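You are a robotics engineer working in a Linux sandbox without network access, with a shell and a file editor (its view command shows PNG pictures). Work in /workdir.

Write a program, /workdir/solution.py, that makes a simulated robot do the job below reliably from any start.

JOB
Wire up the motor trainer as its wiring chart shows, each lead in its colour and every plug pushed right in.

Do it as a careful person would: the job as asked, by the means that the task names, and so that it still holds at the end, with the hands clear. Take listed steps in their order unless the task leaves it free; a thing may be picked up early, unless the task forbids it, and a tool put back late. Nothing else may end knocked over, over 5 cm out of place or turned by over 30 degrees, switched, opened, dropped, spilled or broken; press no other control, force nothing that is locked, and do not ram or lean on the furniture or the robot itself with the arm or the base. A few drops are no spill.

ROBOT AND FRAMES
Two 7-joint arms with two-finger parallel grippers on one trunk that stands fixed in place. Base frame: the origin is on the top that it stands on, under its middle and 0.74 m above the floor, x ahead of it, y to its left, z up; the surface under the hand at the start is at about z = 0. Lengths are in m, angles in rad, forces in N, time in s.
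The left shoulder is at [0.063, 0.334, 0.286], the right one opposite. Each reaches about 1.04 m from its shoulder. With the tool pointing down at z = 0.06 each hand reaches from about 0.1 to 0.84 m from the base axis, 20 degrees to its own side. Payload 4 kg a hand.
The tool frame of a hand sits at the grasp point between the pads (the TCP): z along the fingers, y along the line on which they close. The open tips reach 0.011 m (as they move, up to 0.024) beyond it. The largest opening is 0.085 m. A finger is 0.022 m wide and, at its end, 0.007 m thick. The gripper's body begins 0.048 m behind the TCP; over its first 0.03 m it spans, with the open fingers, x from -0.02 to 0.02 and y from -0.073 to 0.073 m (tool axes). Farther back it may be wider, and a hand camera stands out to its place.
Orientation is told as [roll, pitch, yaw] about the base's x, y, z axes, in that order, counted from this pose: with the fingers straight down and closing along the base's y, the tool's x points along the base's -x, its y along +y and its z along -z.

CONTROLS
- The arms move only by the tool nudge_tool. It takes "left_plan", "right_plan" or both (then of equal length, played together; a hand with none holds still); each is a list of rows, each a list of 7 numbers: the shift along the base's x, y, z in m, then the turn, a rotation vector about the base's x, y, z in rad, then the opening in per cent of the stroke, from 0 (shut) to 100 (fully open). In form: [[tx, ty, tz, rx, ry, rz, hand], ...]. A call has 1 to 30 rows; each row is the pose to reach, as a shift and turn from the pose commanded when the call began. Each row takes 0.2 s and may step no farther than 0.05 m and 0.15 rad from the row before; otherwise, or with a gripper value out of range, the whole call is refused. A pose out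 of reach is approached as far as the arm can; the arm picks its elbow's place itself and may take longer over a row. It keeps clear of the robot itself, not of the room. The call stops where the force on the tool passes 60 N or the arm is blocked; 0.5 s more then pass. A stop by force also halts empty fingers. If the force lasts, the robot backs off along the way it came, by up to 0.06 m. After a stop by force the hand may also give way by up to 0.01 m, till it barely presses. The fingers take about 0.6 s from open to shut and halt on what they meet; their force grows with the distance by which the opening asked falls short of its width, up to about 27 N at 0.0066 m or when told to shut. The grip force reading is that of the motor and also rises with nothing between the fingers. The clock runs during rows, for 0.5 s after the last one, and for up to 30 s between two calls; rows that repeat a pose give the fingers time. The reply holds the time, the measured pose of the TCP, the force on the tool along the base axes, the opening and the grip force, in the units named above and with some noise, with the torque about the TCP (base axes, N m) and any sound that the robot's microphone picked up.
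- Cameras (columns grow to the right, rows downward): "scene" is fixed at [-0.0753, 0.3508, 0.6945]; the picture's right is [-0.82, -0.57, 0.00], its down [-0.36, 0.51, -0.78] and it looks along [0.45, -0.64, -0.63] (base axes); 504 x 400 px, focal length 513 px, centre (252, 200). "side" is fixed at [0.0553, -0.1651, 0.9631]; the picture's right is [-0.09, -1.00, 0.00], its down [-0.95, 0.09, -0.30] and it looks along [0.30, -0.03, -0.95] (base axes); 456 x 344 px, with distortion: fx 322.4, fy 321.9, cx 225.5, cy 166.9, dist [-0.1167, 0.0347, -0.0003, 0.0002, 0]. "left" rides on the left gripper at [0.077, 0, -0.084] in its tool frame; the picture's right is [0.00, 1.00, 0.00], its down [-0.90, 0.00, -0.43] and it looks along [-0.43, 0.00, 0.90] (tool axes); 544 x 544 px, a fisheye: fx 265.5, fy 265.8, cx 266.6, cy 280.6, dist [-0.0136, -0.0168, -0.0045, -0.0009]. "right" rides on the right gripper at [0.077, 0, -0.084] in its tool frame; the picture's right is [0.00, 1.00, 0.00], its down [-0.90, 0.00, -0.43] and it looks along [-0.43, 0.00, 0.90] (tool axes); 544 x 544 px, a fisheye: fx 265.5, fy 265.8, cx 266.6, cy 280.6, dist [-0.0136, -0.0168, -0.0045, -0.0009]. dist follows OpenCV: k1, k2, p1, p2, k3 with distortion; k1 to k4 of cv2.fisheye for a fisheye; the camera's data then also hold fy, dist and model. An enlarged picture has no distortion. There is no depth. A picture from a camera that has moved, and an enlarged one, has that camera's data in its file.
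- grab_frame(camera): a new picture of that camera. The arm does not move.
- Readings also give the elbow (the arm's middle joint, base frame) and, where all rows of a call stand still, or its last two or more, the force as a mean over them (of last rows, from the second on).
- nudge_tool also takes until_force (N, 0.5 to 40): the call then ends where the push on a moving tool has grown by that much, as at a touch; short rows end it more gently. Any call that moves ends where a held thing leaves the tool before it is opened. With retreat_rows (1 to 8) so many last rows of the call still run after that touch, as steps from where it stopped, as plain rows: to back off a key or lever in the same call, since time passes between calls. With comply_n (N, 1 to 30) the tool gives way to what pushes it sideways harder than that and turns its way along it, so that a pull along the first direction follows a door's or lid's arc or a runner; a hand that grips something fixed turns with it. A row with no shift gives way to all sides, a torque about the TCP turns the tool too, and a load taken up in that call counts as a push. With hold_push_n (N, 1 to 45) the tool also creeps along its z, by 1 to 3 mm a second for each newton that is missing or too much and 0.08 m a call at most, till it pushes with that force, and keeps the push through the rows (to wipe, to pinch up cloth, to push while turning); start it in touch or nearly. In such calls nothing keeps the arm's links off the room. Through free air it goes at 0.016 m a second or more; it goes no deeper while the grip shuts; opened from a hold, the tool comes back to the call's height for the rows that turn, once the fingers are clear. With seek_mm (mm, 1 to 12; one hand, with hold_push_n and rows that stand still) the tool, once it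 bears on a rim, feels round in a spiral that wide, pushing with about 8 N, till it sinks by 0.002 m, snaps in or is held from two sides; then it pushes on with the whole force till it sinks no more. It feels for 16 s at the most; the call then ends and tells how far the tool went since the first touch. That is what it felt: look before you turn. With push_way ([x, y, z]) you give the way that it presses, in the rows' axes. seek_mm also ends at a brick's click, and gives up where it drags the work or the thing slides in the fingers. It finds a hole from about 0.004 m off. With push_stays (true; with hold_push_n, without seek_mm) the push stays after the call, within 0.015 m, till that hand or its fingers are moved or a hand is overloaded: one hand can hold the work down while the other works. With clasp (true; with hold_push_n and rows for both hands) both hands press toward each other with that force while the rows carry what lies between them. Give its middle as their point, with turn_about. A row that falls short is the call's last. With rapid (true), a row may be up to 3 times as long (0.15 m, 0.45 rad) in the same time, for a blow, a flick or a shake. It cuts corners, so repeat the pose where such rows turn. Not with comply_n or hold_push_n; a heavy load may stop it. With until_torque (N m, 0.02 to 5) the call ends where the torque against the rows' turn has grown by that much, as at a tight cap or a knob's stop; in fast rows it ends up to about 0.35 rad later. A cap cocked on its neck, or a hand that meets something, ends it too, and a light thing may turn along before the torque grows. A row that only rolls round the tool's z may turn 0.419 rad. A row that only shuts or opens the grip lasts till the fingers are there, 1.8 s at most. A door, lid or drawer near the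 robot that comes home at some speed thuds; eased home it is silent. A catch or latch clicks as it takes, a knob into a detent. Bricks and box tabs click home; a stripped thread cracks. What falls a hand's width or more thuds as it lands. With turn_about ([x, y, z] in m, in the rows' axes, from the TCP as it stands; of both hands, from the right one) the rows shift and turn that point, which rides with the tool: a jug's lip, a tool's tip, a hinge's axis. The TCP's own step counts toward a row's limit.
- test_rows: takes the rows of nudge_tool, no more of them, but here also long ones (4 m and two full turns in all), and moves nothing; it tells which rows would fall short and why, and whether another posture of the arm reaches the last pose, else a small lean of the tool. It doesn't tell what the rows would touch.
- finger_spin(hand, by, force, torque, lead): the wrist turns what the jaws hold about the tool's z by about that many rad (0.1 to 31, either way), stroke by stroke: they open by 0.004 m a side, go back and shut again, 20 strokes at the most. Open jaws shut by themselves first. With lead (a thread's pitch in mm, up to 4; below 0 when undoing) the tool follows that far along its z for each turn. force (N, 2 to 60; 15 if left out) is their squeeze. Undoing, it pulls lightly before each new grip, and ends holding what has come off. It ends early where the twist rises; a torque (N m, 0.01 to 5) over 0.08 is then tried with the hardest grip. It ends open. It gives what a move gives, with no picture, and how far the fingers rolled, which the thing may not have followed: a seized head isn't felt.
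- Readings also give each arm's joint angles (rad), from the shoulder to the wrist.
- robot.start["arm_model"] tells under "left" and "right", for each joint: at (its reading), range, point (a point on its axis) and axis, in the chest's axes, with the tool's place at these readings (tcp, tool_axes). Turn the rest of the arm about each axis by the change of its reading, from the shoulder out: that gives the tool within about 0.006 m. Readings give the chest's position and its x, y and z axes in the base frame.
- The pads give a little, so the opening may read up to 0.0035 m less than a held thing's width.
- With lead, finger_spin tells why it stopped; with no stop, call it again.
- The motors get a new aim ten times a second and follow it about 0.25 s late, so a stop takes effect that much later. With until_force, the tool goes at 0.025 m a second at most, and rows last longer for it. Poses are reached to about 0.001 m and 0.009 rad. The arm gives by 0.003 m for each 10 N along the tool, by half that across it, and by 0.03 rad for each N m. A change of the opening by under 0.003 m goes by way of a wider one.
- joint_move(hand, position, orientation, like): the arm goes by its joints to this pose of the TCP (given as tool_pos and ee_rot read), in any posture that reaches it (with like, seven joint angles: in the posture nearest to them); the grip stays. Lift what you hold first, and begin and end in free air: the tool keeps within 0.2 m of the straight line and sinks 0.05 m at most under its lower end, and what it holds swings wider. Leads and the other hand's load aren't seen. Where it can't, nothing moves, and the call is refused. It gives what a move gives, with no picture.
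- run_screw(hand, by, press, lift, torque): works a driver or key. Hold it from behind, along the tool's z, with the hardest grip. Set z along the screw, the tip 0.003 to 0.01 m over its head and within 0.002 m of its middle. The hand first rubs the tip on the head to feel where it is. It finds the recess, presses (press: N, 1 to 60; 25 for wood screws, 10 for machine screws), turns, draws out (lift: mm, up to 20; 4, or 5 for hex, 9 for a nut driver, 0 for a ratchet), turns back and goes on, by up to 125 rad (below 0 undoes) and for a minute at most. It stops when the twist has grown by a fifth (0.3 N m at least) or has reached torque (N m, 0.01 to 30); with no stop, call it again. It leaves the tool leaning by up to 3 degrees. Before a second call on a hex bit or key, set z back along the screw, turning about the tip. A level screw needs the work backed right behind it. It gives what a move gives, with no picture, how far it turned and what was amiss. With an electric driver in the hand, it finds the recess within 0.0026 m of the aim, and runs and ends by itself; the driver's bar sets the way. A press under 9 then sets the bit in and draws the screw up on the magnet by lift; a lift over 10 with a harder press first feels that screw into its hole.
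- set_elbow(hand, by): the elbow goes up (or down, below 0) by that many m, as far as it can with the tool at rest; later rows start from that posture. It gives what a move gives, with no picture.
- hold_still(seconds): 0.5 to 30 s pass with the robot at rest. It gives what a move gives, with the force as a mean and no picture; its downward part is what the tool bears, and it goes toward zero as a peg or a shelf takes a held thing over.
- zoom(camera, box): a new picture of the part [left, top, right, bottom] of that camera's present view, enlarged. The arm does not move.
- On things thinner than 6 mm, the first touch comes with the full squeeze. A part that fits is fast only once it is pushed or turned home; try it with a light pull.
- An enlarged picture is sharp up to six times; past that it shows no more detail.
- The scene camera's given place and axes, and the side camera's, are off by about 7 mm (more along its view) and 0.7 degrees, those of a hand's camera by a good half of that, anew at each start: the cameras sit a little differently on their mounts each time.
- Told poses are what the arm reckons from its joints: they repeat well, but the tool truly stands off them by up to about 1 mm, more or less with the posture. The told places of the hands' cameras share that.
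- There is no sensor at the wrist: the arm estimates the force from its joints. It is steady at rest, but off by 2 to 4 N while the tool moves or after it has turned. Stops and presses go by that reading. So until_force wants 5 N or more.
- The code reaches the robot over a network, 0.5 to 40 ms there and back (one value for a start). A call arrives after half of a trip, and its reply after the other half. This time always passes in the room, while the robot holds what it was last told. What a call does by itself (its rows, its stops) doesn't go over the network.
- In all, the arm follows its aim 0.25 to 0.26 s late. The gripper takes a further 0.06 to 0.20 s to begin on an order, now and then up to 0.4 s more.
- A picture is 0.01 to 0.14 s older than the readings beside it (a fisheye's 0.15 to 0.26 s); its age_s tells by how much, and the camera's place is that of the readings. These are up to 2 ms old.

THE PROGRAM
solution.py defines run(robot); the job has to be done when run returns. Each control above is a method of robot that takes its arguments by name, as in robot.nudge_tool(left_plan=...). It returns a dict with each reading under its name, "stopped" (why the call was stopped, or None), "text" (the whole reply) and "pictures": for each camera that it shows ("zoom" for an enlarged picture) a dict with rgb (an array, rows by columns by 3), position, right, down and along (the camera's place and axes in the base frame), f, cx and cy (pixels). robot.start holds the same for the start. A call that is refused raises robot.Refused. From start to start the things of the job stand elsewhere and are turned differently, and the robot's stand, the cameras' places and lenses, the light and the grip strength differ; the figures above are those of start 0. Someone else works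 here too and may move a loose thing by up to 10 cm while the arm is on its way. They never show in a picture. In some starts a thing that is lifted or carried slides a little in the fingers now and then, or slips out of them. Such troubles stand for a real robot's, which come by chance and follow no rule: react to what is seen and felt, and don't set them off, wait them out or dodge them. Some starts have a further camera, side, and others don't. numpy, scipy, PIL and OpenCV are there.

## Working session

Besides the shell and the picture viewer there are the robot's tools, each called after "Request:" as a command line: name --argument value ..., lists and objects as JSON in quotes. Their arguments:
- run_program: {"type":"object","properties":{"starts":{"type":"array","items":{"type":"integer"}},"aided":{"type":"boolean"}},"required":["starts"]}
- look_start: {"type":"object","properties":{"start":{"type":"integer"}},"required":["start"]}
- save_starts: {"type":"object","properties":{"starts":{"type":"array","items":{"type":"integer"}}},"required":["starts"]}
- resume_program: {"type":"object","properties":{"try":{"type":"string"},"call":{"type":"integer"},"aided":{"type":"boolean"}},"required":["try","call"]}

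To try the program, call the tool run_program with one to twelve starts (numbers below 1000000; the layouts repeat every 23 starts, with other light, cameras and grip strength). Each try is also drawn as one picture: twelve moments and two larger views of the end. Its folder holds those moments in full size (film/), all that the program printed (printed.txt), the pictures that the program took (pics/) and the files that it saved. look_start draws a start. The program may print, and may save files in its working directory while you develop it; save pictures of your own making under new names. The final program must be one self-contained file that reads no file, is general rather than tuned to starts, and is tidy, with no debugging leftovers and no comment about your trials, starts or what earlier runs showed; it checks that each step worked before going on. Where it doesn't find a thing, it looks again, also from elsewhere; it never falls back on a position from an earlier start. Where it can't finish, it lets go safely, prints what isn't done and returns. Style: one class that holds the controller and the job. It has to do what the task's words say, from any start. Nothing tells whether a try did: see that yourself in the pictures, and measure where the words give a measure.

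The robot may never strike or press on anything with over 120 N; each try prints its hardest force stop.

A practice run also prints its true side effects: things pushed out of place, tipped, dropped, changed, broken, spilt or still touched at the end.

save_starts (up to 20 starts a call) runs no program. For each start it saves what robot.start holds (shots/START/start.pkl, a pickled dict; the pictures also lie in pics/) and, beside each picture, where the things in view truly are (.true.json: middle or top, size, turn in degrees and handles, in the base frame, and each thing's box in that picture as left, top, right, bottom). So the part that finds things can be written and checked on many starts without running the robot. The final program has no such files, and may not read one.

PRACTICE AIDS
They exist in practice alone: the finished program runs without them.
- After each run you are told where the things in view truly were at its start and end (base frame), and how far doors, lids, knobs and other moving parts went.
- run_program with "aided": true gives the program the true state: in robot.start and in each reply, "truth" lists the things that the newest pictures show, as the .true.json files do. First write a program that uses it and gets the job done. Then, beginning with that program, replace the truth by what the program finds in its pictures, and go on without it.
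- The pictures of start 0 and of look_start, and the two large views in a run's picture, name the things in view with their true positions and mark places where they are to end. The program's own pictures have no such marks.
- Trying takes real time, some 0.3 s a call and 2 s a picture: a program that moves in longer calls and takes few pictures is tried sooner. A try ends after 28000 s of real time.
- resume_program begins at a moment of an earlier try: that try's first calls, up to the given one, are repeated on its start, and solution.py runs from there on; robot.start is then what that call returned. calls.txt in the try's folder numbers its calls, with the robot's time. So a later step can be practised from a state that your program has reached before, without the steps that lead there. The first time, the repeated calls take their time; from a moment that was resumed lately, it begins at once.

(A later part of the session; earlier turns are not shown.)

```bash
cd /workdir; sed -n 480,950p dev/main.py
```

```text
    def facing(self, yaw=0.0, pitch=0.0):
        return self.trainer[self.hand][1] @ heading_frame(yaw, pitch)

    def socket(self, name):
        return self.at(0, SOCKETS[name], SOCKET_HEIGHT)

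    def plug_in(self, name, out=0.0):
        """A socket's plug as it sits when it stands out by so much."""
        square = self.facing()
        return Plug(self.wiring[name], self.socket(name) - square[:, 0] * (PLUG_FRONT + out), square, 0)

    @staticmethod
    def seated_box(name):
        return ((PLUG_END - PLUG_FRONT, SOCKETS[name] - PLUG_HALF, SOCKET_HEIGHT - PLUG_HALF),
                (0.0, SOCKETS[name] + PLUG_HALF, SOCKET_HEIGHT + PLUG_HALF))

    # ---------------------------------------------------------------- pictures

    @staticmethod
    def corrected(view, error):
        return {**view, "position": view["position"] + view["axes"] @ error[:3], "axes": view["axes"] @ turn(error[3:])}

    def as_view(self, picture):
        hand = self.hand
        view = {"rgb": picture["rgb"].astype(np.float32), "position": np.array(picture["position"]),
                "axes": np.array([picture[k] for k in ("right", "down", "along")]).T,
                "f": picture["f"], "fy": picture.get("fy", picture["f"]), "cx": picture["cx"], "cy": picture["cy"],
                "dist": picture.get("dist")}
        view = self.corrected(view, self.mount_error[hand])
        view["hidden"] = self.fingers_in(view)
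        return view

    def fingers_in(self, view):
        """A mask of the pixels that the gripper covers, or that lie outside the lens's circle."""
        position, tool = self.pose(self.hand)
        half = self.reading[self.hand + "_grip_width"] / 2
        reach = FINGER_REACH + 0.001 - 0.013 * (2 * half / STROKE) ** 2
        shape = view["rgb"].shape
        mask = cv2.dilate(cv2.morphologyEx((view["rgb"].max(2) < 6).astype(np.uint8), cv2.MORPH_OPEN, np.ones((9, 9))),
                          np.ones((9, 9))) * (view["dist"] is not None)
        boxes = [((-0.03, -0.08, -0.07), (0.02, 0.08, -0.046))]
        for side in (-1, 1):
            boxes += [((-0.012, side * (half - 0.0007), reach - 0.04), (0.012, side * (half + 0.009), reach)),
                      ((-0.014, side * (half + 0.004), reach - 0.04), (0.014, side * (half + 0.018), reach - 0.008)),
                      ((-0.02, side * (half + 0.001), -0.06), (0.02, side * 0.08, reach - 0.036))]
        for low, high in boxes:
            mask |= hull_mask(shape, project(view, position + box_corners(low, high) @ tool.T))
        return mask

    def look(self):
        return self.as_view(self.robot.grab_frame(camera=self.hand)["pictures"][self.hand])

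    def look_closely(self, points):
        """An enlarged picture that holds these points."""
        hand, lens = self.hand, self.lens[self.hand]
        position, tool = self.pose(hand)
        wide = {**lens, "position": position + tool @ self.mount[hand][0], "axes": tool @ self.mount[hand][1]}
        pixels = project(self.corrected(wide, self.mount_error[hand]), points)
        middle, half = (pixels.min(0) + pixels.max(0)) / 2, max(np.ptp(pixels, axis=0).max() / 2 + 4, 30)
        size = np.array(lens["rgb"].shape[1::-1])
        middle = np.clip(middle, half, size - half)
        box = [int(v) for v in (*np.maximum(middle - half, 0), *np.minimum(middle + half, size))]
        view = self.as_view(self.robot.zoom(camera=hand, box=box)["pictures"]["zoom"])
        tone = np.log(view["rgb"] + 6) - np.log(self.bench[hand] + 6)
        on_bench = (np.ptp(cv2.blur(tone, (5, 5)), axis=2) < 0.09) & (view["hidden"] == 0)
        if on_bench.mean() > 0.03:                           # each picture has its own exposure
            tone -= np.median(tone[on_bench], axis=0)
        view["tone"] = tone
        return view

    def seated_in(self, view):
        """A mask of the pixels that the seated plugs cover."""
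        mask = np.zeros_like(view["hidden"])
        for name in self.seated:
            mask |= self.plug_mask(view, self.plug_in(name).centre, self.facing(), 0.001)
        return mask

    @staticmethod
    def plug_mask(view, centre, frame, margin, parts=PLUG_PARTS):
        mask = np.zeros_like(view["hidden"])
        for part in parts:
            mask |= hull_mask(mask.shape, project(view, centre + plug_vertices(part) @ frame.T))
        return cv2.dilate(mask, disc(1 + 2 * round(margin * view["f"] / np.linalg.norm(centre - view["position"]))))

    def note_bench(self, view):
        """Take the bench's colour from the part of it under the camera."""
        spread = np.linspace(-0.09, 0.09, 40)
        pixels = project(view, plane_grid(view["position"] * (1, 1, 0), *np.eye(3)[:2], spread, spread))
        self.bench[self.hand] = np.median(sample(view["rgb"], pixels).reshape(-1, 3), axis=0)

    def find_wall(self):
        """The wall beside the right arm stands where the bench's blue ends."""
        view = self.look()
        x, y = view["position"][0], self.arm["right"]["points"][1, 1]
        offsets = -np.arange(0.04, 0.4, 0.002)
        pixels = project(view, plane_grid(np.array([x, y, 0]), *np.eye(3)[:2], np.linspace(-0.08, 0.12, 60), offsets))
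        strip = np.log(sample(view["rgb"], pixels) + 6)
        blueness = np.median(strip[..., 2] - strip[..., 0], axis=0)
        drop = np.convolve(blueness, np.r_[-np.ones(10), np.ones(10)] / 10, "valid")
        if drop.max() > 0.06:
            self.wall = y + offsets[drop.argmax() + 10]

    @staticmethod
    def find_row(view):
        """The trainer's origin and axes, roughly, from its row of ten dark discs; None if they aren't seen."""
        cell = 0.002
        grid = plane_grid(SOCKET_HEIGHT * UP, *np.eye(3)[:2], np.arange(0.2, 0.66, cell), np.arange(-0.6, 0.4, cell))
        ring = [np.array([0, np.cos(a), np.sin(a)]) for a in np.arange(8) * np.pi / 4]
        grey = np.log(view["rgb"].mean(2) + 6)
        around = np.min([sample(grey, project(view, grid + 0.0125 * way)) for way in ring], axis=0)
        within = np.max([sample(grey, project(view, grid + 0.004 * way)) for way in ring], axis=0)
        discs = cv2.dilate(np.clip(around - within, 0, 0.4), np.ones((2, 3)))
        best, row = 0.15, None
        for yaw in np.arange(-0.3, 0.301, 0.01):
            score = np.mean([np.roll(discs, (round(s * np.sin(yaw) / cell), -round(s * np.cos(yaw) / cell)), (0, 1))
                             for s in SOCKETS.values()], axis=0)
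            if score.max() > best:
                best, row = score.max(), (grid.reshape(-1, 3)[score.argmax()] * (1, 1, 0), heading_frame(yaw))
        return row

    def find_trainer(self, shift):
        """Look for the sockets from one place after another."""
        self.use("left")
        for x, y in ((0.30, -0.04), (0.36, -0.12), (0.26, 0.04), (0.42, -0.04)):
            self.go_to((np.array([x, y + shift, 0.26]), heading_frame(0, -0.35) @ DOWN))
            self.move(opening=STROKE, settle=1)
            row = self.find_row(self.look())
            if row:
                self.trainer = dict.fromkeys(HANDS, row)
                return
        raise Setback("the trainer's sockets weren't seen")

    def find_dots(self, view):
        """The places, as leftward and upward lengths on the sheet, and the colours of the chart's filled terminals."""
        cell, (_, side, up) = 0.001, self.facing(0, CHART_LEAN).T
        rows, columns = np.arange(-0.07, 0.13, cell), np.arange(-0.42, 0.42, cell)
        pixels = project(view, plane_grid(self.at(*CHART_MIDDLE), up, side, rows, columns))
        level = cv2.GaussianBlur(np.log(sample(view["rgb"], pixels) + 6), (0, 0), 1)
        ink = cv2.morphologyEx(level, cv2.MORPH_BLACKHAT, np.ones((31, 31)))
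        solid = cv2.GaussianBlur(cv2.erode(ink.max(2) * sample(1 - view["hidden"], pixels), disc(9)), (0, 0), 1)
        peaks = np.argwhere((solid > 0.6) & (solid == cv2.dilate(solid, disc(21))))
        return [(np.array([columns[column], rows[row]]), COLOURS[(INKS @ ink[row, column]).argmax()])
                for row, column in peaks[:80]]

    @staticmethod
    def match_terminals(dots):
        """Colours by socket for the most dots that stand in a row and are spaced like the sockets."""
        places, offsets, best = np.array([place for place, _ in dots]), np.array(list(SOCKETS.values())), {}
        for first, last in combinations(sorted(places, key=lambda place: -place[0]), 2):
            for a, b in combinations(offsets, 2):
                step = (first - last) / (a - b)
                if a - b > 0.2 and 0.7 < step[0] < 1.3 and abs(step[1]) < 0.2:
                    misses = np.linalg.norm(last + (offsets[:, None, None] - b) * step - places, axis=2)
                    match = {name: dots[miss.argmin()][1] for name, miss in zip(SOCKETS, misses) if miss.min() < 0.006}
                    best = max(best, match, key=len)
        return best

    def read_chart(self, shift):
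        """Read which colour goes to which socket; two views have to agree."""
        readings = []
        for x, y in ((0.06, 0.03), (0.04, -0.03), (0.02, 0.12), (0.02, -0.1), (-0.04, 0.0)):
            pose = self.at(x, y + shift, 0.31), self.facing(0, -0.7) @ DOWN
            joints = self.best_posture(self.hand, [pose])[1]
            if joints is None:
                continue
            self.travel(pose, joints)
            self.move(opening=STROKE, settle=1)
            wiring = self.match_terminals(self.find_dots(self.look()))
            if sorted(wiring.values()) == sorted(2 * COLOURS):
                if wiring in readings:
                    self.wiring = wiring
                    print("the chart shows: " + ", ".join(f"{colour} in {name}" for name, colour in wiring.items()))
                    return
                readings.append(wiring)
        raise Setback("the chart couldn't be read")

    def find_disc(self, view, guess, search):
        """The middle of a socket's disc in the trainer's front, and the share of its rim that is seen."""
        cell, (_, side, up) = 0.0002, self.facing().T
        reach, radius = int((SOCKET_RADIUS + search + 0.003) / cell), SOCKET_RADIUS / cell
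        spread = np.arange(-reach, reach + 1) * cell
        pixels = project(view, plane_grid(guess, up, side, spread, spread))
        grey = cv2.GaussianBlur(sample(view["rgb"].mean(2), pixels), (0, 0), 1.5)
        hidden = 1 - sample(1 - view["hidden"], pixels)
        angle = np.arange(48) * np.pi / 24
        ways = np.c_[np.sin(angle), np.cos(angle)]
        level, free = np.log(grey + 6), int(search / cell)

        def window(offset):
            row, column = np.round(reach - free + offset).astype(int)
            return level[row:row + 2 * free + 1, column:column + 2 * free + 1]

        score = sum(np.clip(window(way * (radius + 7)) - window(way * (radius - 7)), 0, 0.4) for way in ways)
        middle = np.array(np.unravel_index(cv2.GaussianBlur(score, (0, 0), 3).argmax(), score.shape)) + reach - free
        radii = radius + np.arange(-9, 9.1, 0.25)
        spokes = np.moveaxis(middle + ways[:, None] * radii[:, None], -1, 0)
        profile = map_coordinates(grey, spokes, order=1)
        dark, light = profile[:, :4].mean(1), profile[:, -4:].mean(1)
        rim = radii[0] + 0.25 * np.clip((light[:, None] - profile) / np.maximum(light - dark, 1)[:, None], 0, 1).sum(1)
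        good = (light > 1.4 * dark + 2) & ~map_coordinates(hidden, spokes, order=0).any(1)
        design, fit = np.c_[ways, np.ones(48)], np.zeros(3)
        for tolerance in (6, 3, 2):
            used = good & (np.abs(rim - radius - design @ fit) < tolerance)
            fit = np.linalg.solve(design[used].T @ design[used] + np.diag([0.01, 0.01, 2]),
                                  design[used].T @ (rim[used] - radius))
        rise, across = (middle + fit[:2] - reach) * cell
        return guess + rise * up + across * side, used.mean()

    def calibrate(self, hand, shift):
        """Fit the trainer's place and the camera's seat on the hand to views of the sockets."""
        self.use(hand)
        middle = (0.06 if hand == "left" else -0.08) + shift
        views = []
        for x, y, z, yaw, pitch in ((-0.08, 0.0, 0.22, 0.0, 0.0), (-0.06, 0.04, 0.135, 0.0, -0.35),
                                    (-0.05, -0.04, 0.135, 0.7, -0.15), (-0.045, 0.0, 0.135, -0.35, -0.1)):
            pose = self.at(x, middle + y, z), self.facing(yaw, pitch) @ DOWN
            joints = self.best_posture(hand, [pose])[1]
            if joints is not None:
                self.travel(pose, joints)
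                self.move(opening=STROKE, settle=1)
                views.append(self.look())
        if len(views) < 3:
            raise Setback(f"the {hand} hand can't look at the sockets from enough sides")
        self.move(opening=READY_OPENING, settle=1)
        self.note_bench(views[0])
        self.mount_error[hand] = self.fit_mount(views)
        self.ready.append(hand)

    def fit_mount(self, views):
        """The error of the camera's given pose with which all views agree on the sockets.

        The unknowns: that error, the trainer's origin and yaw, and the arm's own small error at each view.
        """
        origin, axes = self.find_row(views[0]) or self.trainer[self.hand]
        yaw, doubt = (yaw_of(self.trainer[self.ready[0]][1]), 0.002) if self.ready else (yaw_of(axes), 0.1)
        values = np.r_[np.zeros(6), origin, yaw, np.zeros(3 * len(views))]

        def socket_at(v, k, offset):
            return v[6:9] + heading_frame(v[9]) @ (0, offset, SOCKET_HEIGHT) + v[10 + 3 * k:13 + 3 * k]

        def misfit(v, sights):
            seen_as = [self.corrected(view, v[:6]) for view in views]
            errors = [project(seen_as[k], socket_at(v, k, offset)) - pixel for k, offset, pixel in sights]
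            return np.r_[np.ravel(errors) / 0.4, v[:3] / 0.004, v[3:6] / 0.007,
                         v[8] / 0.0004, (v[9] - yaw) / doubt, v[10:] / 0.0004]

        for count, search in ((2, 0.015), (4, 0.012), (4, 0.004)):
            sights = []
            for k, view in enumerate(views[:count]):
                seen_as = self.corrected(view, values[:6])
                for offset in SOCKETS.values():
                    point, share = self.find_disc(seen_as, socket_at(values, k, offset), search)
                    if share > 0.75:
                        sights.append((k, offset, project(seen_as, point)))
            fit = least_squares(misfit, values, loss="soft_l1", f_scale=2, x_scale=0.01, args=(sights,))
            values = fit.x
        if len(sights) < 12 or len({offset for _, offset, _ in sights}) < 7 or np.median(np.abs(fit.fun)) > 2:
            raise Setback(f"the {self.hand} camera's views of the sockets don't agree")
        self.trainer[self.hand] = values[6:9], heading_frame(values[9])
        return values[:6]

    # ------------------------------------------------------------ seeing plugs

    def find_plugs(self, views, xs, ys, wanted, doubts=()):
        """The best matches for lying plugs in a part of the bench (trainer's frame), so many of each colour.

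        doubts: places where a match has come to nothing before, and so counts for less.
        """
        forward, side, _ = self.facing().T
        grid = plane_grid(self.at(0, 0, PLUG_HALF), forward, side, xs, ys)
        cell, spots = xs[1] - xs[0], self.in_trainer(grid)
        free = (spots[..., 0] < 0) & np.all([((spots < low) | (spots > high)).any(2) for low, high in KEEP_OUT], axis=0)
        tone = np.zeros(grid.shape, np.float32)
        for view in views:
            pixels = project(view, grid)
            seen = free & (sample(1 - (view["hidden"] | self.seated_in(view)), pixels) > 0)
            tone[seen] = sample(cv2.blur(view["tone"], (3, 3)), pixels)[seen]
        not_bench = (np.ptp(cv2.blur(tone, (3, 3)), axis=2) > 0.08).astype(np.uint8)
        bulky = cv2.dilate(cv2.morphologyEx(not_bench, cv2.MORPH_OPEN, disc(int(0.032 / cell))),
                           disc(int(0.012 / cell)))
        doubt = sum(0.15 * (np.linalg.norm((grid - place)[..., :2], axis=2) < 0.02) for place in doubts)
        yaws = np.arange(-24, 24) * np.pi / 24
        templates = [plug_template(yaw, cell) for yaw in yaws]
        plugs = []
        for colour, count in wanted.items():
            like = np.minimum(colour_map(tone, colour), 1) * (1 - bulky)
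            scores = np.array([cv2.filter2D(like, -1, t, borderType=cv2.BORDER_CONSTANT) for t in templates])
            best = np.where(scores.max(0) > 0.55, scores.max(0) - doubt, -np.inf)
            for _ in range(count):
                k = np.unravel_index(best.argmax(), best.shape)
                if best[k] == -np.inf:
                    break
                plugs.append(Plug(colour, grid[k], self.facing(yaws[scores[:, k[0], k[1]].argmax()]), float(best[k])))
                local = (grid - grid[k]) @ plugs[-1].frame
                best[(np.abs(local[..., 0]) < 0.036) & (np.abs(local[..., 1]) < 0.009)] = -np.inf
        return plugs

    def fit_plug(self, views, plug, spread, shift=0.0):
        """Fit a plug's silhouette to pictures; the score is the share of its outline that fits.

        spread: how well the given pose is known, along its x, y and z and in pitch and yaw.
        """
        colour, centre, frame, _ = plug
        maps = [(cv2.GaussianBlur(colour_map(view["tone"], colour), (0, 0), 1.2),
                 cv2.GaussianBlur(view["tone"], (0, 0), 1.2),
                 1 - (view["hidden"] | self.seated_in(view))) for view in views]

        def placed(v):
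            return centre + frame @ v[:3], frame @ heading_frame(v[4], v[3])

        values = np.array([shift, 0, 0, 0, 0])
        for search in (0.003, 0.002, 0.0012, 0.0007, 0.0005):
            slopes, errors, total = [], [], 0
            middle, axes = placed(values)
            for view, (like, level, visible) in zip(views, maps):
                scale = view["f"] / ((middle - view["position"]) @ view["axes"][:, 2])
                points, normals, metal = plug_outline(view, middle, axes)
                pixels = project(view, middle + points @ axes.T)
                offsets = np.linspace(-search, search, 41)
                lines = pixels[:, None] + normals[:, None] * offsets[:, None] * scale
                half_step = normals[:, None] * max(0.00022 * scale, 1.5)
                step = sample(like, lines - half_step) - sample(like, lines + half_step)
                change = sample(level, lines + half_step) - sample(level, lines - half_step)
                if colour == "black":                        # its tint fades toward its edges, its darkness doesn't
                    step = change.mean(2) * (sample(like, lines - normals[:, None] * 0.0015 * scale) > 0.4)
                step[metal] = 2 * np.abs(change[metal]).mean(2) * (sample(like, lines - half_step)[metal] < 0.5)
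                step *= 1 - 0.4 * (offsets / search) ** 2
                ends = np.stack([pixels, pixels + normals * 0.0005 * scale], 1)
                seen = sample(visible, ends).min(1) > 0
                seen &= ~metal | (search < 0.0015)
                found = seen & (step.max(1) > np.where(metal, 0.12, 0.18))
                along = np.diff(project(view, [middle, middle + 0.01 * axes[:, 0]]), axis=0)[0]
                # The plug's ends count most: they tell where it lies along its axis.
                worth = np.where(np.abs(normals @ along) > 0.5 * np.linalg.norm(along), 4, 1) * ~metal
                total += (np.where(seen, 1, 0.2) * worth).sum()
                moved = [project(view, m + points @ a.T) - pixels for m, a in map(placed, values + 1e-5 * np.eye(5))]
                slopes.append(np.einsum("kni,ni->nk", np.array(moved), normals)[found] / (1e-5 * scale))
                errors.append(np.c_[offsets[step.argmax(1)], worth][found])
            slopes, (errors, worth) = np.vstack(slopes), np.vstack(errors).T
            change = np.zeros(5)
            for _ in range(5):
                weights = 1 / (1 + ((errors - slopes @ change) / (0.3 * search)) ** 2) ** 2 / 0.0004 ** 2
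                prior = 1 / np.square(spread)
                change = np.linalg.solve((slopes.T * weights) @ slopes + np.diag(prior),
                                         (slopes.T * weights) @ errors - prior * values)
            values = values + change
        fitting = np.abs(errors - slopes @ change) < 0.0004
        return Plug(colour, *placed(values), worth[fitting].sum() / total)

    def best_fit(self, views, plug, spread):
        """Like fit_plug, for a plug that may lie some way along its axis from where it is thought to be."""
        fits = [self.fit_plug(views, plug, spread)]
        if fits[0].score < 0.8:
            fits += [self.fit_plug(views, plug, spread, shift) for shift in (-0.005, 0.005, -0.01, 0.01)]
        return max(fits, key=lambda fit: fit.score)

    def open_sockets(self, colour):
        return [name for name in self.wiring if self.wiring[name] == colour and name not in self.seated]

    def survey(self):
        """Find the plugs that lie loose; while some are missing, look from elsewhere."""
        wanted = {colour: len(self.open_sockets(colour)) for colour in COLOURS if self.open_sockets(colour)}
        found = {colour: [] for colour in wanted}
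        tile = box_corners((-0.28, -0.13, 0), (0.0, 0.13, 0))
        for x, y in ((-0.15, 0.0), (-0.09, 0.13), (-0.09, -0.13), (-0.2, 0.06)):
            if not wanted or not self.go_to_view(self.at(x, y, 0.32)):
                continue
            views = [self.look_closely(self.at(0, y / 2 + offset, 0) + tile @ self.facing().T)
                     for offset in (-0.22, 0.22, 0.0)]
            plugs = self.find_plugs(views, np.arange(-0.34, 0.02, 0.0015), np.arange(-0.42, 0.42, 0.0015), wanted,
                                    [centre for centre, _, _ in self.failures])
            for colour in list(wanted):
                found[colour] = max(found[colour], [plug for plug in plugs if plug.colour == colour],
                                    key=lambda group: (len(group), sum(plug.score for plug in group)))
                if sum(plug.score > 0.85 for plug in found[colour]) == wanted[colour]:
                    del wanted[colour]
        self.loose = [plug for group in found.values() for plug in group]
        if not self.loose:
            self.in_doubt = True
            raise Setback("no loose plug was seen")

    def examine(self, plug):
        """Measure a lying plug from above and from the side.  Gives it with a map of the clutter round it."""
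        x, y, _ = self.in_trainer(plug.centre)
        if not any(self.go_to_view(self.at(min(x, -0.04) + dx, y + dy, 0.25))
                   for dx, dy in ((0, 0), (0, 0.04), (0.04, 0), (0, -0.04), (0.04, 0.06))):
            raise Setback(f"the {plug.colour} plug can't be looked at from above")
        views = [self.look_closely(plug.centre + box_corners((-0.07, -0.07, 0), (0.07, 0.07, 0)))]
        spread = np.arange(-0.07, 0.07, 0.001)
        guesses = self.find_plugs(views, x + spread, y + spread, dict.fromkeys(COLOURS, 2)) + [plug]
        nearby = [self.best_fit(views, guess, (0.01, 0.01, 0.002, 0.05, 0.2)) for guess in guesses]
        plug = max((fit for fit, guess in zip(nearby, guesses)
                    if guess.colour == plug.colour and np.linalg.norm(guess.centre - plug.centre) < 0.025),
                   key=lambda fit: fit.score)
        if plug.score < 0.3:
            raise Setback(f"the {plug.colour} plug isn't where it was seen")
        sides = [side * 0.09 * heading_frame(yaw_of(plug.frame))[:, 1] for side in (1, -1)]
        shoulder = self.arm[self.hand]["points"][1]
        sides.sort(key=lambda side: side @ (plug.centre - shoulder)
                   + 2 * max(self.in_trainer(plug.centre + side)[0] + 0.04, 0))
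        if any(self.go_to_view(plug.centre + side + 0.22 * UP) for side in sides):
            views.append(self.look_closely(
                plug.centre + box_corners((-0.04, -0.02, 0), (0.04, 0.02, 0.01)) @ plug.frame.T))
            ray = views[0]["position"] - plug.centre
            guesses = [plug._replace(centre=plug.centre + ray * rise / ray[2]) for rise in (0.0, 0.006, 0.012, 0.02)]
            plug = max((self.fit_plug(views, guess, (0.01, 0.01, 0.005, 0.2, 0.2)) for guess in guesses),
                       key=lambda fit: fit.score)
            if plug.score < 0.3:
                raise Setback(f"the {plug.colour} plug has moved")
        x, y, z = self.in_trainer(plug.centre)
        if z < 0.0075 or (z < 0.0098 and abs(plug.frame[2, 0]) < 0.07):      # it lies flat on the bench
            plug = plug._replace(centre=self.at(x, y, PLUG_HALF), frame=heading_frame(yaw_of(plug.frame)))
        neighbours = [fit for fit in nearby
                      if fit.score > 0.5 and np.linalg.norm((fit.centre - plug.centre)[:2]) > 0.01]
        return plug, self.clutter_round(views[0], plug, neighbours)

    @staticmethod
    def map_grid(plug):
        spread, level = np.arange(-MAP_REACH, MAP_REACH + 1) * 0.001, heading_frame(yaw_of(plug.frame))
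        return plane_grid(plug.centre + PLUG_HALF * UP, level[:, 0], level[:, 1], spread, spread)

    def clutter_round(self, view, plug, neighbours):
        """A map of the cables and plugs round a plug, seen from above; its rows run along the plug."""
        grid = self.map_grid(plug)
        pixels = project(view, grid)
        along, across = np.mgrid[-MAP_REACH:MAP_REACH + 1, -MAP_REACH:MAP_REACH + 1]
        own = sample(self.plug_mask(view, plug.centre, plug.frame, 0.0015), pixels) > 0
        own |= (along < -25) & (np.abs(across) < 1 - 0.15 * along)
        clutter = np.any([(sample(colour_map(view["tone"], colour), pixels) > 0.6) & ~(own & (colour == plug.colour))
                          for colour in COLOURS], axis=0)
        x, y, _ = np.moveaxis(self.in_trainer(grid), -1, 0)
        clutter = cv2.morphologyEx((clutter & (x < 0)).astype(np.uint8), cv2.MORPH_OPEN, np.ones((2, 2)))
        rigid = cv2.morphologyEx(clutter, cv2.MORPH_OPEN, disc(9))
        for other in neighbours:
            rigid |= sample(self.plug_mask(view, other.centre, other.frame, 0, ["body", "pin"]), pixels)
        for name in self.seated:                             # such a plug holds its cable's end stiffly in the air
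            rigid |= (np.abs(y - SOCKETS[name]) < 0.002) & (x > -0.065) & (x < 0)
        return np.maximum(clutter, 4 * rigid).astype(np.float32)

    # ---------------------------------------------------------------- planning

    def grasp_pose(self, plug, place, lean, flipped, least_height=0.002):
        """The tool's pose with the fingertips beside a plug, at a place along it and as low as its underside."""
        tool = heading_frame(yaw_of(plug.frame), lean) @ heading_frame(np.pi * flipped) @ DOWN
        point = plug.centre + plug.frame[:, 0] * place
        tips = max(point[2] - PLUG_HALF - 0.001, self.at(0, 0, least_height + FINGER_HALF_WIDTH * abs(np.sin(lean)))[2])
        return point + tool[:, 2] * ((tips - point[2]) / tool[2, 2] - FINGER_REACH), tool

    @staticmethod
    def backed_off(pose, rise, shift=0.0):
        """A pose drawn back along the fingers until it is so much higher, and shifted."""
        return pose[0] + pose[1][:, 2] * rise / pose[1][2, 2] + shift, pose[1]

    @staticmethod
    def holding(grip, centre, frame):
        """The tool's pose that puts a held plug (its centre and axes in the tool's frame) at a pose."""
        tool = frame @ grip[1].T
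        return centre - tool @ grip[0], tool

    def carry_path(self, grip, pose, name):
        """From the bench, over the other leads, to just before a socket."""
        x, y, _ = self.in_trainer(pose[0] + pose[1] @ grip[0])
        start = np.array([min(x, -0.055), y, CARRY_HEIGHT])
        end = np.array([-PLUG_TIP - STAND_OFF, SOCKETS[name], CARRY_HEIGHT])
        yaw = yaw_of(self.facing().T @ pose[1] @ grip[1])
        path = [(pose[0] + 0.008 * UP, pose[1])]
        path += [self.holding(grip, self.at(*(start + (end - start) * k)), self.facing(yaw * (1 - k)))
                 for k in np.linspace(0, 1, 4)]
        return path + [self.holding(grip, self.at(*end[:2], SOCKET_HEIGHT), self.facing())]

    def aside_path(self, grip, pose, name, share):
```

```bash
cd /workdir; sed -n 950,1410p dev/main.py
```

```text
    def aside_path(self, grip, pose, name, share):
        """Along the bench, away from the trainer, and some share of the way round toward facing the socket."""
        start = self.in_trainer(pose[0] + pose[1] @ grip[0])
        end = np.array([np.clip(start[0] - 0.02, -0.13, -0.09),
                        start[1] + share * np.clip(SOCKETS[name] - start[1], -0.04, 0.04), PLUG_HALF])
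        yaw = yaw_of(self.facing().T @ pose[1] @ grip[1])
        stages = (((end[0], start[1], start[2] + 0.004), 0), (end + 0.004 * UP, 0.5), (end + 0.004 * UP, 1), (end, 1))
        spins = [(point, heading_frame(-yaw * share * k) @ pose[1]) for point, k in stages]
        return [(self.at(*point) - tool @ grip[0], tool) for point, tool in spins]

    def best_way(self, plug, name, hands, clutter=None, limit=np.inf):
        """The easiest way to take a plug to a socket, or else to set it aside where it is easier to take."""
        tried = [(hand, place) for centre, hand, place in self.failures if np.linalg.norm(centre - plug.centre) < 0.015]
        crowding = area_round(clutter, -12, 12, 18)[:, MAP_REACH] if clutter is not None else np.zeros(2 * MAP_REACH)
        options = []
        for hand in hands:
            for place in FIRM_PLACES + END_PLACES:
                cost = (0.7 * (hand != self.hand) + 60 * abs(place - FIRM_PLACES[0])
                        + 0.004 * crowding[MAP_REACH + round(place * 1000)]
                        + 0.2 * sum(h == hand for h, _ in tried) ** 2
                        + 0.4 * sum(abs(p - place) < 0.005 for _, p in tried) ** 2)
                for lean in LEANS:
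                    if place in FIRM_PLACES:
                        options.append(Way(cost + 3 * abs(lean), hand, place, lean, False, None, None))
                    options += [Way(cost + 3 * abs(lean) + 5 + 0.3 * flipped - share,
                                    hand, place, lean, flipped, share, None)
                                for flipped in (False, True) for share in (1.0, 0.5, 0.0)]
        best, efforts = None, {}
        for way in sorted(options, key=lambda option: option.cost):
            if way.cost >= limit:
                break
            grasp = self.grasp_pose(plug, way.place, way.lean, way.flipped)
            path = [self.backed_off(grasp, SAFE_HEIGHT - grasp[0][2]), grasp]
            kind = way.hand, way.lean, way.flipped, way.aside
            if efforts.get(kind) == np.inf or not self.is_clear(path[::-1], READY_OPENING):
                continue
            grip = grasp[1].T @ (plug.centre - grasp[0]), grasp[1].T @ plug.frame
            if way.aside is None:
                path += self.carry_path(grip, grasp, name)
                path.append(self.holding(grip, self.plug_in(name).centre, self.facing()))
            else:
                path += self.aside_path(grip, grasp, name, way.aside)
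            path.append(self.backed_off(path[-1], SAFE_HEIGHT - path[-1][0][2]))
            if not self.is_clear(path[3:], 2 * PLUG_HALF):
                continue
            if kind not in efforts:
                efforts[kind] = self.best_posture(way.hand, path)[0]
            if way.cost + efforts[kind] < limit:
                limit = way.cost + efforts[kind]
                best = way._replace(cost=limit, path=path)
        return best

    @contextmanager
    def supposing(self, seated):
        """Plan as if just these sockets were filled."""
        known, self.seated = self.seated, seated
        try:
            yield
        finally:
            self.seated = known

    def tightness(self, plug):
        """Zero if the fingers have room beside a lying plug's middle, more if only by its ends, most if nowhere."""
        for cost, places in ((0, FIRM_PLACES[:3]), (0.7, FIRM_PLACES[3:]), (2, END_PLACES)):
            grasps = (self.grasp_pose(plug, place, lean, False) for place in places for lean in LEANS)
            if any(self.is_clear([grasp, self.backed_off(grasp, 0.06)], READY_OPENING) for grasp in grasps):
                return cost
        return 20

    def hindrance(self, plug, name):
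        """What speaks against taking this plug to this socket next."""
        y, target = self.in_trainer(plug.centre)[1], SOCKETS[name]
        names = self.open_sockets(plug.colour)
        cost = 0.3 * len(names) + 6 * max(0.9 - plug.score, 0) + 2 * abs(y - target)
        for other in self.loose:
            if other is plug:
                continue
            other_x, other_y, _ = self.in_trainer(other.centre)
            cost += 1.5 * np.exp(-((other_y - target) / 0.025) ** 2) * np.clip((other_x + 0.15) / 0.1, 0.2, 1)
            if other_x > -0.11 and abs(other_y - target) < 0.07:
                cost -= self.tightness(other)
                with self.supposing(self.seated | {name}):
                    cost += self.tightness(other)
            cost += ((other_y - y) * (target - other_y) > 0) * (1.0 if other.colour == plug.colour else 0.3)
            if other.colour == plug.colour:
                on_left = (plug.centre - other.centre) @ (plug.frame[:, 1] + other.frame[:, 1]) > 0
                cost += 4 * (on_left != (target == max(SOCKETS[n] for n in names)))
                cost += 10 * max(abs(y - other_y) - abs(target - other_y), 0)
        return cost

    def choose_move(self):
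        """The plug, the socket and the way for the next step; None if no loose plug can be taken."""
        moves = [(self.hindrance(plug, name), plug, name)
                 for plug in self.loose for name in self.open_sockets(plug.colour)]
        best, limit = None, np.inf
        for cost, plug, name in sorted(moves, key=lambda move: move[0]):
            way = self.best_way(plug, name, self.ready, limit=limit - cost)
            if way:
                best, limit = (plug, name, way), cost + way.cost
        return best

    def choose_landing(self, plug, way, clutter):
        """Where the fingers come down on free bench, as shifts from the grasp: along the plug, and to its side.

        From there they push stray cables aside, so that none is caught between them.
        """
        level, row = heading_frame(yaw_of(plug.frame)), MAP_REACH + round(way.place * 1000)
        under_open = 0.6 * area_round(clutter, -13, 13, 13) + 0.4 * area_round(clutter, -13, 13, 19)
        under_shut, across_plug = area_round(clutter, -13, 13, 11), clutter[:, MAP_REACH - 10:MAP_REACH + 11].sum(1)
        options = []
        for along in range(-44, 45, 2):
            # What lies on the way from behind gets shoved against the plug's tail.
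            cost = 0.5 * abs(along) + 5 * (along != 0) + across_plug[row + along + 13:row + 13].sum()
            options.append((cost + under_open[row + along, MAP_REACH], along, 0))
            options += [(cost + 15 + abs(side) + 0.3 * under_open[row + along, MAP_REACH]
                         + under_shut[row + along, MAP_REACH + side], along, side)
                        for side in (-34, -28, -22, -16, -10, -5, 5, 10, 16, 22, 28, 34)]
        grasp = way.path[1]
        for _, along, side in sorted(options):
            slide, sweep = level[:, 0] * along / 1000, level[:, 1] * side / 1000
            descent = [self.backed_off(grasp, rise, slide + sweep) for rise in (0.07, 0.014)]
            if (self.is_clear([grasp, self.backed_off(grasp, 0, slide), self.backed_off(grasp, 0.014, slide)],
                              READY_OPENING)
                    and self.is_clear(descent + [self.backed_off(grasp, 0.014, slide)], 0 if side else READY_OPENING)):
                return slide, sweep

    def choose_exit(self, plug, way, clutter):
        """The shift along the bench that brings a grasped plug out from under cables and seated plugs."""
        x, y, _ = np.moveaxis(self.in_trainer(self.map_grid(plug)), -1, 0)
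        fixed = (x > 0.003) & (np.abs(y) < 0.23)
        for name in self.seated:
            fixed |= (np.abs(y - SOCKETS[name]) < PLUG_HALF) & (x > PLUG_END - PLUG_FRONT - 0.004)
        above = area_round(clutter + 10 * fixed.astype(np.float32), round(way.place * 1000) - 8, 31, 9)
        level, grasp = heading_frame(yaw_of(plug.frame)), way.path[1]
        options = [(above[MAP_REACH + along, MAP_REACH + side] + 0.8 * np.hypot(along, side), along, side)
                   for along in range(-52, 13, 4) for side in range(-32, 33, 4)]
        for _, along, side in sorted(options):
            shift = level @ (along, side, 0) / 1000
            if self.is_clear([grasp, self.backed_off(grasp, 0, shift)], 2 * PLUG_HALF):
                return shift
        return np.zeros(3)

    # ---------------------------------------------------------------- handling

    def feel_to(self, pose, force=6):
        """Move the fingers gently, on past what gives way; they may stop just short, on a cable."""
        left = np.inf
        for _ in range(3):
            arrived = self.move(pose, speed=0.025, until_force=force)
            before, left = left, np.linalg.norm(self.pose(self.hand)[0] - pose[0])
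            if arrived or left < 0.0035:
                return
            if before - left < 0.003:
                break
        raise Setback("the fingers met something beside the plug")

    def pick(self, plug, way, clutter):
        """Take hold of a lying plug.  Gives its centre and axes in the tool's frame."""
        slide, sweep = self.choose_landing(plug, way, clutter)
        crowded = area_round(clutter, -13, 13, 18)[:, MAP_REACH]
        rows = MAP_REACH + np.round(1000 * (way.place + np.array([0, slide @ plug.frame[:, 0]]))).astype(int)
        by_body = way.place > PLUG_END
        over_cables = by_body and crowded[rows].max() > 8
        grasp = self.grasp_pose(plug, way.place, way.lean, way.flipped, 0.0042 if over_cables else 0.002)
        self.go_to(*way.path)
        self.must_move(self.backed_off(grasp, 0.07, slide + sweep), self.backed_off(grasp, 0.045, slide + sweep),
                       opening=0.001 if sweep.any() else READY_OPENING, settle=2)
        if sweep.any():
            self.feel_to(self.backed_off(grasp, 0.0125, slide + sweep))
            self.feel_to(self.backed_off(grasp, 0.0125, slide), 7)
            self.move(opening=READY_OPENING, settle=1)
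        self.feel_to(self.backed_off(grasp, 0, slide))
        if slide.any():
            self.feel_to(grasp, 7)
        self.move(opening=0.0, settle=1)
        if not (HOLD_WIDTHS[0] if by_body else 0.0015) < self.reading[self.hand + "_grip_width"] < HOLD_WIDTHS[1]:
            self.move(opening=READY_OPENING, settle=1)
            raise Setback(f"the fingers don't hold the {plug.colour} plug alone")
        position, tool = self.pose(self.hand)
        along, across = tool.T @ plug.frame[:, 0] * (1, 0, 1), np.array([0, -1.0 if way.flipped else 1.0, 0])
        along /= np.linalg.norm(along)
        return tool.T @ (plug.centre - position) * (1, 0, 1), np.c_[along, across, np.cross(along, across)]

    def carry(self, *poses):
        """Take a held plug through some poses; if a lead holds it back, return the way it came."""
        start = self.aim[self.hand]
        path = [start] + self.in_steps(start, poses, 0.012, 0.12)
        if not self.move(*path[1:], until_force=18):
            reached = np.argmin([np.linalg.norm(position - self.aim[self.hand][0]) for position, _ in path])
            self.move(*path[reached::-1], until_force=18)
            raise Setback("the plug was held back on its way")

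    def measure_grip(self, view, colour, grip, height_known):
        """The held plug's pose in the tool's frame, as a picture shows it.

        One picture hardly tells a shift along the plug from one in height, so the better known of the two is trusted.
        """
        position, tool = self.pose(self.hand)
        spread = (0.005, 0.0015, 0.0015, 0.08, 0.015) if height_known else (0.0015, 0.0015, 0.003, 0.08, 0.015)
        plug = self.best_fit([view], Plug(colour, position + tool @ grip[0], tool @ grip[1], 0), spread)
        if plug.score < 0.45:
            raise Setback(f"the {colour} plug isn't seen as it should lie between the fingers")
        return tool.T @ (plug.centre - position), tool.T @ plug.frame

    def line_up(self, name, grip, height_known):
        """Measure the held plug and its socket until the pin stands square before the hole."""
        square = self.facing()
        hole = self.socket(name)
        for _ in range(3):
            if not self.is_clear([self.holding(grip, hole - square[:, 0] * PLUG_FRONT, square)], 2 * PLUG_HALF):
                raise Setback("the plug is held so that the hand would touch the trainer")
            self.must_move(self.holding(grip, hole - square[:, 0] * (PLUG_TIP + STAND_OFF), square),
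                           speed=0.05, settle=2)
            view = self.look_closely(hole + box_corners((-0.075, -0.014, -0.004), (0.004, 0.014, 0.016)) @ square.T)
            before, grip = grip, self.measure_grip(view, self.wiring[name], grip, height_known)
            if grip[0][0] < FIRM_PLACES[-1] - 0.006:
                raise Setback(f"the {self.wiring[name]} plug has slid too far in the fingers")
            seen, share = self.find_disc(view, self.socket(name), 0.004)
            if share > 0.35:
                hole = seen
            if np.linalg.norm(turn_between(before[1], grip[1])) < 0.06 and np.linalg.norm(before[0] - grip[0]) < 0.004:
                break
        return hole, grip

    def depth(self, grip, hole):
        """How far the held plug's pin is in."""
        position, tool = self.pose(self.hand)
        return (position + tool @ (grip[0] + grip[1][:, 0] * PLUG_TIP) - hole) @ self.facing()[:, 0]

    def insert(self, name, grip, height_known):
        """Push the held plug in until it snaps; if it meets the rim, feel for the hole."""
        square, full = self.facing(), PLUG_TIP - PLUG_FRONT
        way = square[:, 0]
        for again in (False, True):
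            hole, grip = self.line_up(name, grip, height_known or again)
            self.must_move(self.holding(grip, hole - way * (PLUG_TIP + 0.004), square), speed=0.05, settle=1)
            self.heard = ""
            self.move(self.shifted(way * (0.004 + full + 0.007)), speed=0.015, until_force=16)
            if "snap" not in self.heard:
                if self.depth(grip, hole) < 0.004:
                    self.move(settle=2, hold_push_n=18, seek_mm=4, push_way=way.tolist())
                    self.aim[self.hand] = self.pose(self.hand)
                else:
                    self.move(self.shifted(way * 0.016), speed=0.015, until_force=24)
            if "snap" in self.heard:
                self.bear(HOME_PUSH)
                return
            self.move(self.shifted(-way * (max(self.depth(grip, hole), 0) + STAND_OFF)), speed=0.02)
        raise Setback(f"the {self.wiring[name]} plug didn't go into {name}")

    def bear(self, lead):
        """Aim so far beyond where the tool stands, toward the trainer."""
        way = self.facing()[:, 0]
        ahead = (self.aim[self.hand][0] - self.pose(self.hand)[0]) @ way
        self.move(self.shifted(way * (lead - ahead)), speed=0.025, settle=1)

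    def release(self, name):
        """Ease off the push on a socket's plug, open a little and go up."""
        self.bear(0.001)
        if self.reading[self.hand + "_grip_width"] < HOLD_WIDTHS[0]:
            self.slipped.add(name)
        self.open_and_rise()

    def open_and_rise(self):
        if self.opening[self.hand] < 2 * PLUG_HALF:
            self.move(opening=READY_OPENING, settle=1)
        pose = self.aim[self.hand]
        if pose[0][2] < SAFE_HEIGHT:
            self.move(self.backed_off(pose, SAFE_HEIGHT - pose[0][2]))

    def let_go(self):
        """Lay down whatever the fingers hold, clear of the trainer, and go up."""
        hand = self.hand
        if self.opening[hand] == 0 and self.reading[hand + "_grip_width"] > 0.002:
            x, _, z = self.in_trainer(self.pose(hand)[0])
            if z > 0.04:
                self.move(self.shifted(self.facing()[:, 0] * min(-0.1 - x, 0)), speed=0.06)
                self.move(self.shifted(UP * (FINGER_REACH + 0.005 - z)), speed=0.025, until_force=6)
        self.open_and_rise()

    # ----------------------------------------------------------------- the job

    def connect_next(self):
        """Put one more plug into its socket, or set it aside where it can be taken better."""
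        self.survey()
        plug, name, way = self.choose_move() or self.make_room()
        try:
            self.use(way.hand)
            plug, clutter = self.examine(plug)
            way = self.best_way(plug, name, [self.hand], clutter) or way._replace(path=None)
            if not way.path:
                raise Setback(f"the {self.hand} hand can't take the {plug.colour} plug")
            grip = self.pick(plug, way, clutter)
            if way.aside is not None:
                *path, down = self.aside_path(grip, self.aim[self.hand], name, way.aside)
                self.carry(*path)
                self.move(down, speed=0.025, until_force=6)
                self.open_and_rise()
                raise Setback(f"the {plug.colour} plug had to be set aside first")
            out = self.shifted(self.choose_exit(plug, way, clutter) + 0.002 * UP)
            self.carry(out, *self.carry_path(grip, out, name))
            self.insert(name, grip, self.in_trainer(plug.centre)[2] < PLUG_HALF + 0.001)
        except Setback:
            self.failures.append((plug.centre, way.hand, way.place))
            # A hand that is down among the leads may have moved others.
            self.in_doubt |= self.aim[self.hand][0][2] < SAFE_HEIGHT / 2
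            raise
        self.seated.add(name)
        self.release(name)
        print(f"the {plug.colour} plug snapped into {name}")

    def seated_path(self, name, out, stroke):
        """Down to a plug that stands so far out of its socket, and on by a stroke toward the trainer."""
        position, tool = grasp = self.grasp_pose(self.plug_in(name, out), FIRM_PLACES[2], 0.0, False)
        return self.backed_off(grasp, SAFE_HEIGHT - position[2]), grasp, (position + self.facing()[:, 0] * stroke, tool)

    def take_seated(self, name, out, stroke):
        """Take hold of a plug in its socket, with the hand that reaches it well.  Gives the stroke's end."""
        path = self.seated_path(name, out, stroke)
        self.use(min(self.ready, key=lambda hand: self.best_posture(hand, path)[0] + 2 * (hand != self.hand)))
        above, grasp, end = self.seated_path(name, out, stroke)
        self.in_doubt = True
        self.go_to(above, grasp, end)
        self.must_move(self.backed_off(grasp, 0.025), opening=READY_OPENING, settle=1)
        self.feel_to(grasp)
        self.move(opening=0.0, settle=1)
        if not HOLD_WIDTHS[0] < self.reading[self.hand + "_grip_width"] < HOLD_WIDTHS[1]:
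            self.open_and_rise()
            raise Setback(f"the fingers don't hold the plug in {name} alone")
        return end

    def press_home(self, name, out):
        self.move(self.take_seated(name, out, out + HOME_PUSH), speed=0.015, settle=1, until_force=24)
        self.release(name)

    def unplug(self, name):
        """Pull a plug straight out of its socket and lay it down away from the trainer."""
        end = self.take_seated(name, 0.0, -0.11)
        if not self.move(self.shifted(-0.03 * self.facing()[:, 0]), speed=0.015, until_force=30):
            self.release(name)
            raise Setback(f"the plug in {name} didn't come out")
        self.seated.discard(name)
        self.must_move(end, speed=0.06)
        self.let_go()

    def make_room(self):
        """Unplug as few plugs as will let the fingers at a loose one.  Gives the move that is then possible."""
        for count in (1, 2):
            for plug in self.loose:
                name = self.open_sockets(plug.colour)[0]
                near = sorted(self.seated, key=lambda other: np.linalg.norm(self.plug_in(other).centre - plug.centre))
                for blockers in combinations(near[:3], count):
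                    with self.supposing(self.seated.difference(blockers)):
                        way = self.best_way(plug, name, self.ready)
                    if way:
                        for blocker in blockers:
                            print(f"the plug in {blocker} comes out again to make room for a {plug.colour} one")
                            self.unplug(blocker)
                        return plug, name, way
        raise Setback("neither arm reaches a loose plug")

    def look_at_socket(self, name):
        """How far a socket's plug stands out and how well it is seen; None if no plug of the right colour is in it."""
        home = self.plug_in(name)
        view = self.look_closely(home.centre + box_corners((-0.04, -0.015, 0), (0.02, 0.015, 0)) @ home.frame.T)
        plug = self.best_fit([view], home, (0.005, 0.0007, 0.0007, 0.03, 0.04))
        stray = (plug.centre - home.centre) @ home.frame
        if plug.score > 0.4 and abs(stray[1]) < 0.002 and -0.014 < stray[0] < 0.003:
            return -stray[0], plug.score
        return None

    def inspect(self):
        """See which plugs are in their sockets; press home those that stand out, and once those that may do so.

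        A sight that contradicts what was believed is checked from the next place.
        """
        self.standing_out, suspects = {}, {}
        for side in (1, -1):
            names = [name for name in self.wiring if side * SOCKETS[name] > 0]
            middle = np.mean([SOCKETS[name] for name in names])
            for x, y in ((-0.04, middle), (-0.05, middle - side * 0.08), (-0.09, middle + side * 0.05)):
                if not names or not self.go_to_view(self.at(x, y, 0.25)):
                    continue
                sights = {}
                for name in list(names):
                    believed = name in self.seated
                    self.seated.discard(name)
                    sight = self.look_at_socket(name)
                    if sight:
                        self.seated.add(name)
                        sights[name] = sight
                    if believed == (name in self.seated):
                        names.remove(name)
                outs = [out for out, _ in sights.values()]
                for name, (out, score) in sights.items():
                    unsure = name in self.slipped or score < 0.65 or out > min(outs) + 0.0005
                    if out > min(np.median(outs) + 0.0007, 0.0012):
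                        self.standing_out[name] = out
                    elif unsure and name not in self.presses:
                        suspects[name] = out
        self.in_doubt = False
        for name, out in {**suspects, **self.standing_out}.items():
            if name in self.seated and self.presses.count(name) < 3:
                print(f"the {self.wiring[name]} plug in {name} gets another push")
                self.presses.append(name)
                self.press_home(name, max(out, 0.0))

    def attempt(self, step, *arguments):
        """Do a step; after a setback, let go safely."""
        try:
            step(*arguments)
        except (Setback, self.robot.Refused) as setback:
            print(f"setback: {setback}")
            self.let_go()

    def prepare(self):
        """Find the wall and the trainer, read the chart, and calibrate both hands on the sockets."""
        self.find_wall()
        for shift in (0.0, 0.04, -0.04, 0.08):
            if not self.ready:
                self.attempt(self.find_trainer, shift)
            if self.trainer and not self.wiring:
                self.attempt(self.read_chart, shift)
            for hand in HANDS:
                if self.trainer and hand not in self.ready:
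                    self.attempt(self.calibrate, hand, shift)
        if self.ready:
            self.attempt(self.use, self.ready[0])

    def next_step(self):
        if self.hand not in self.ready:
            self.use(self.ready[0])
        if self.in_doubt:
            self.inspect()
        else:
            self.connect_next()
            self.in_doubt |= len(self.seated) == len(self.wiring)

    def run(self):
        self.prepare()
        for _ in range(MOST_STEPS):
            if not self.ready or not self.wiring or (len(self.seated) == len(self.wiring) and not self.in_doubt):
                break
            self.attempt(self.next_step)
        self.attempt(self.park)
        missing = [f"{colour} plug right into {name}" for name, colour in self.wiring.items()
                   if name not in self.seated or name in self.standing_out]
        if not self.wiring:
            print("not done: all the wiring, since the chart wasn't read")
        elif missing or self.in_doubt:
            print("not done: " + ", ".join(missing or ["the last check of the plugs"]))
        else:
            print("all eight plugs are in")


def run(robot):
    TrainerWiring(robot).run()
```

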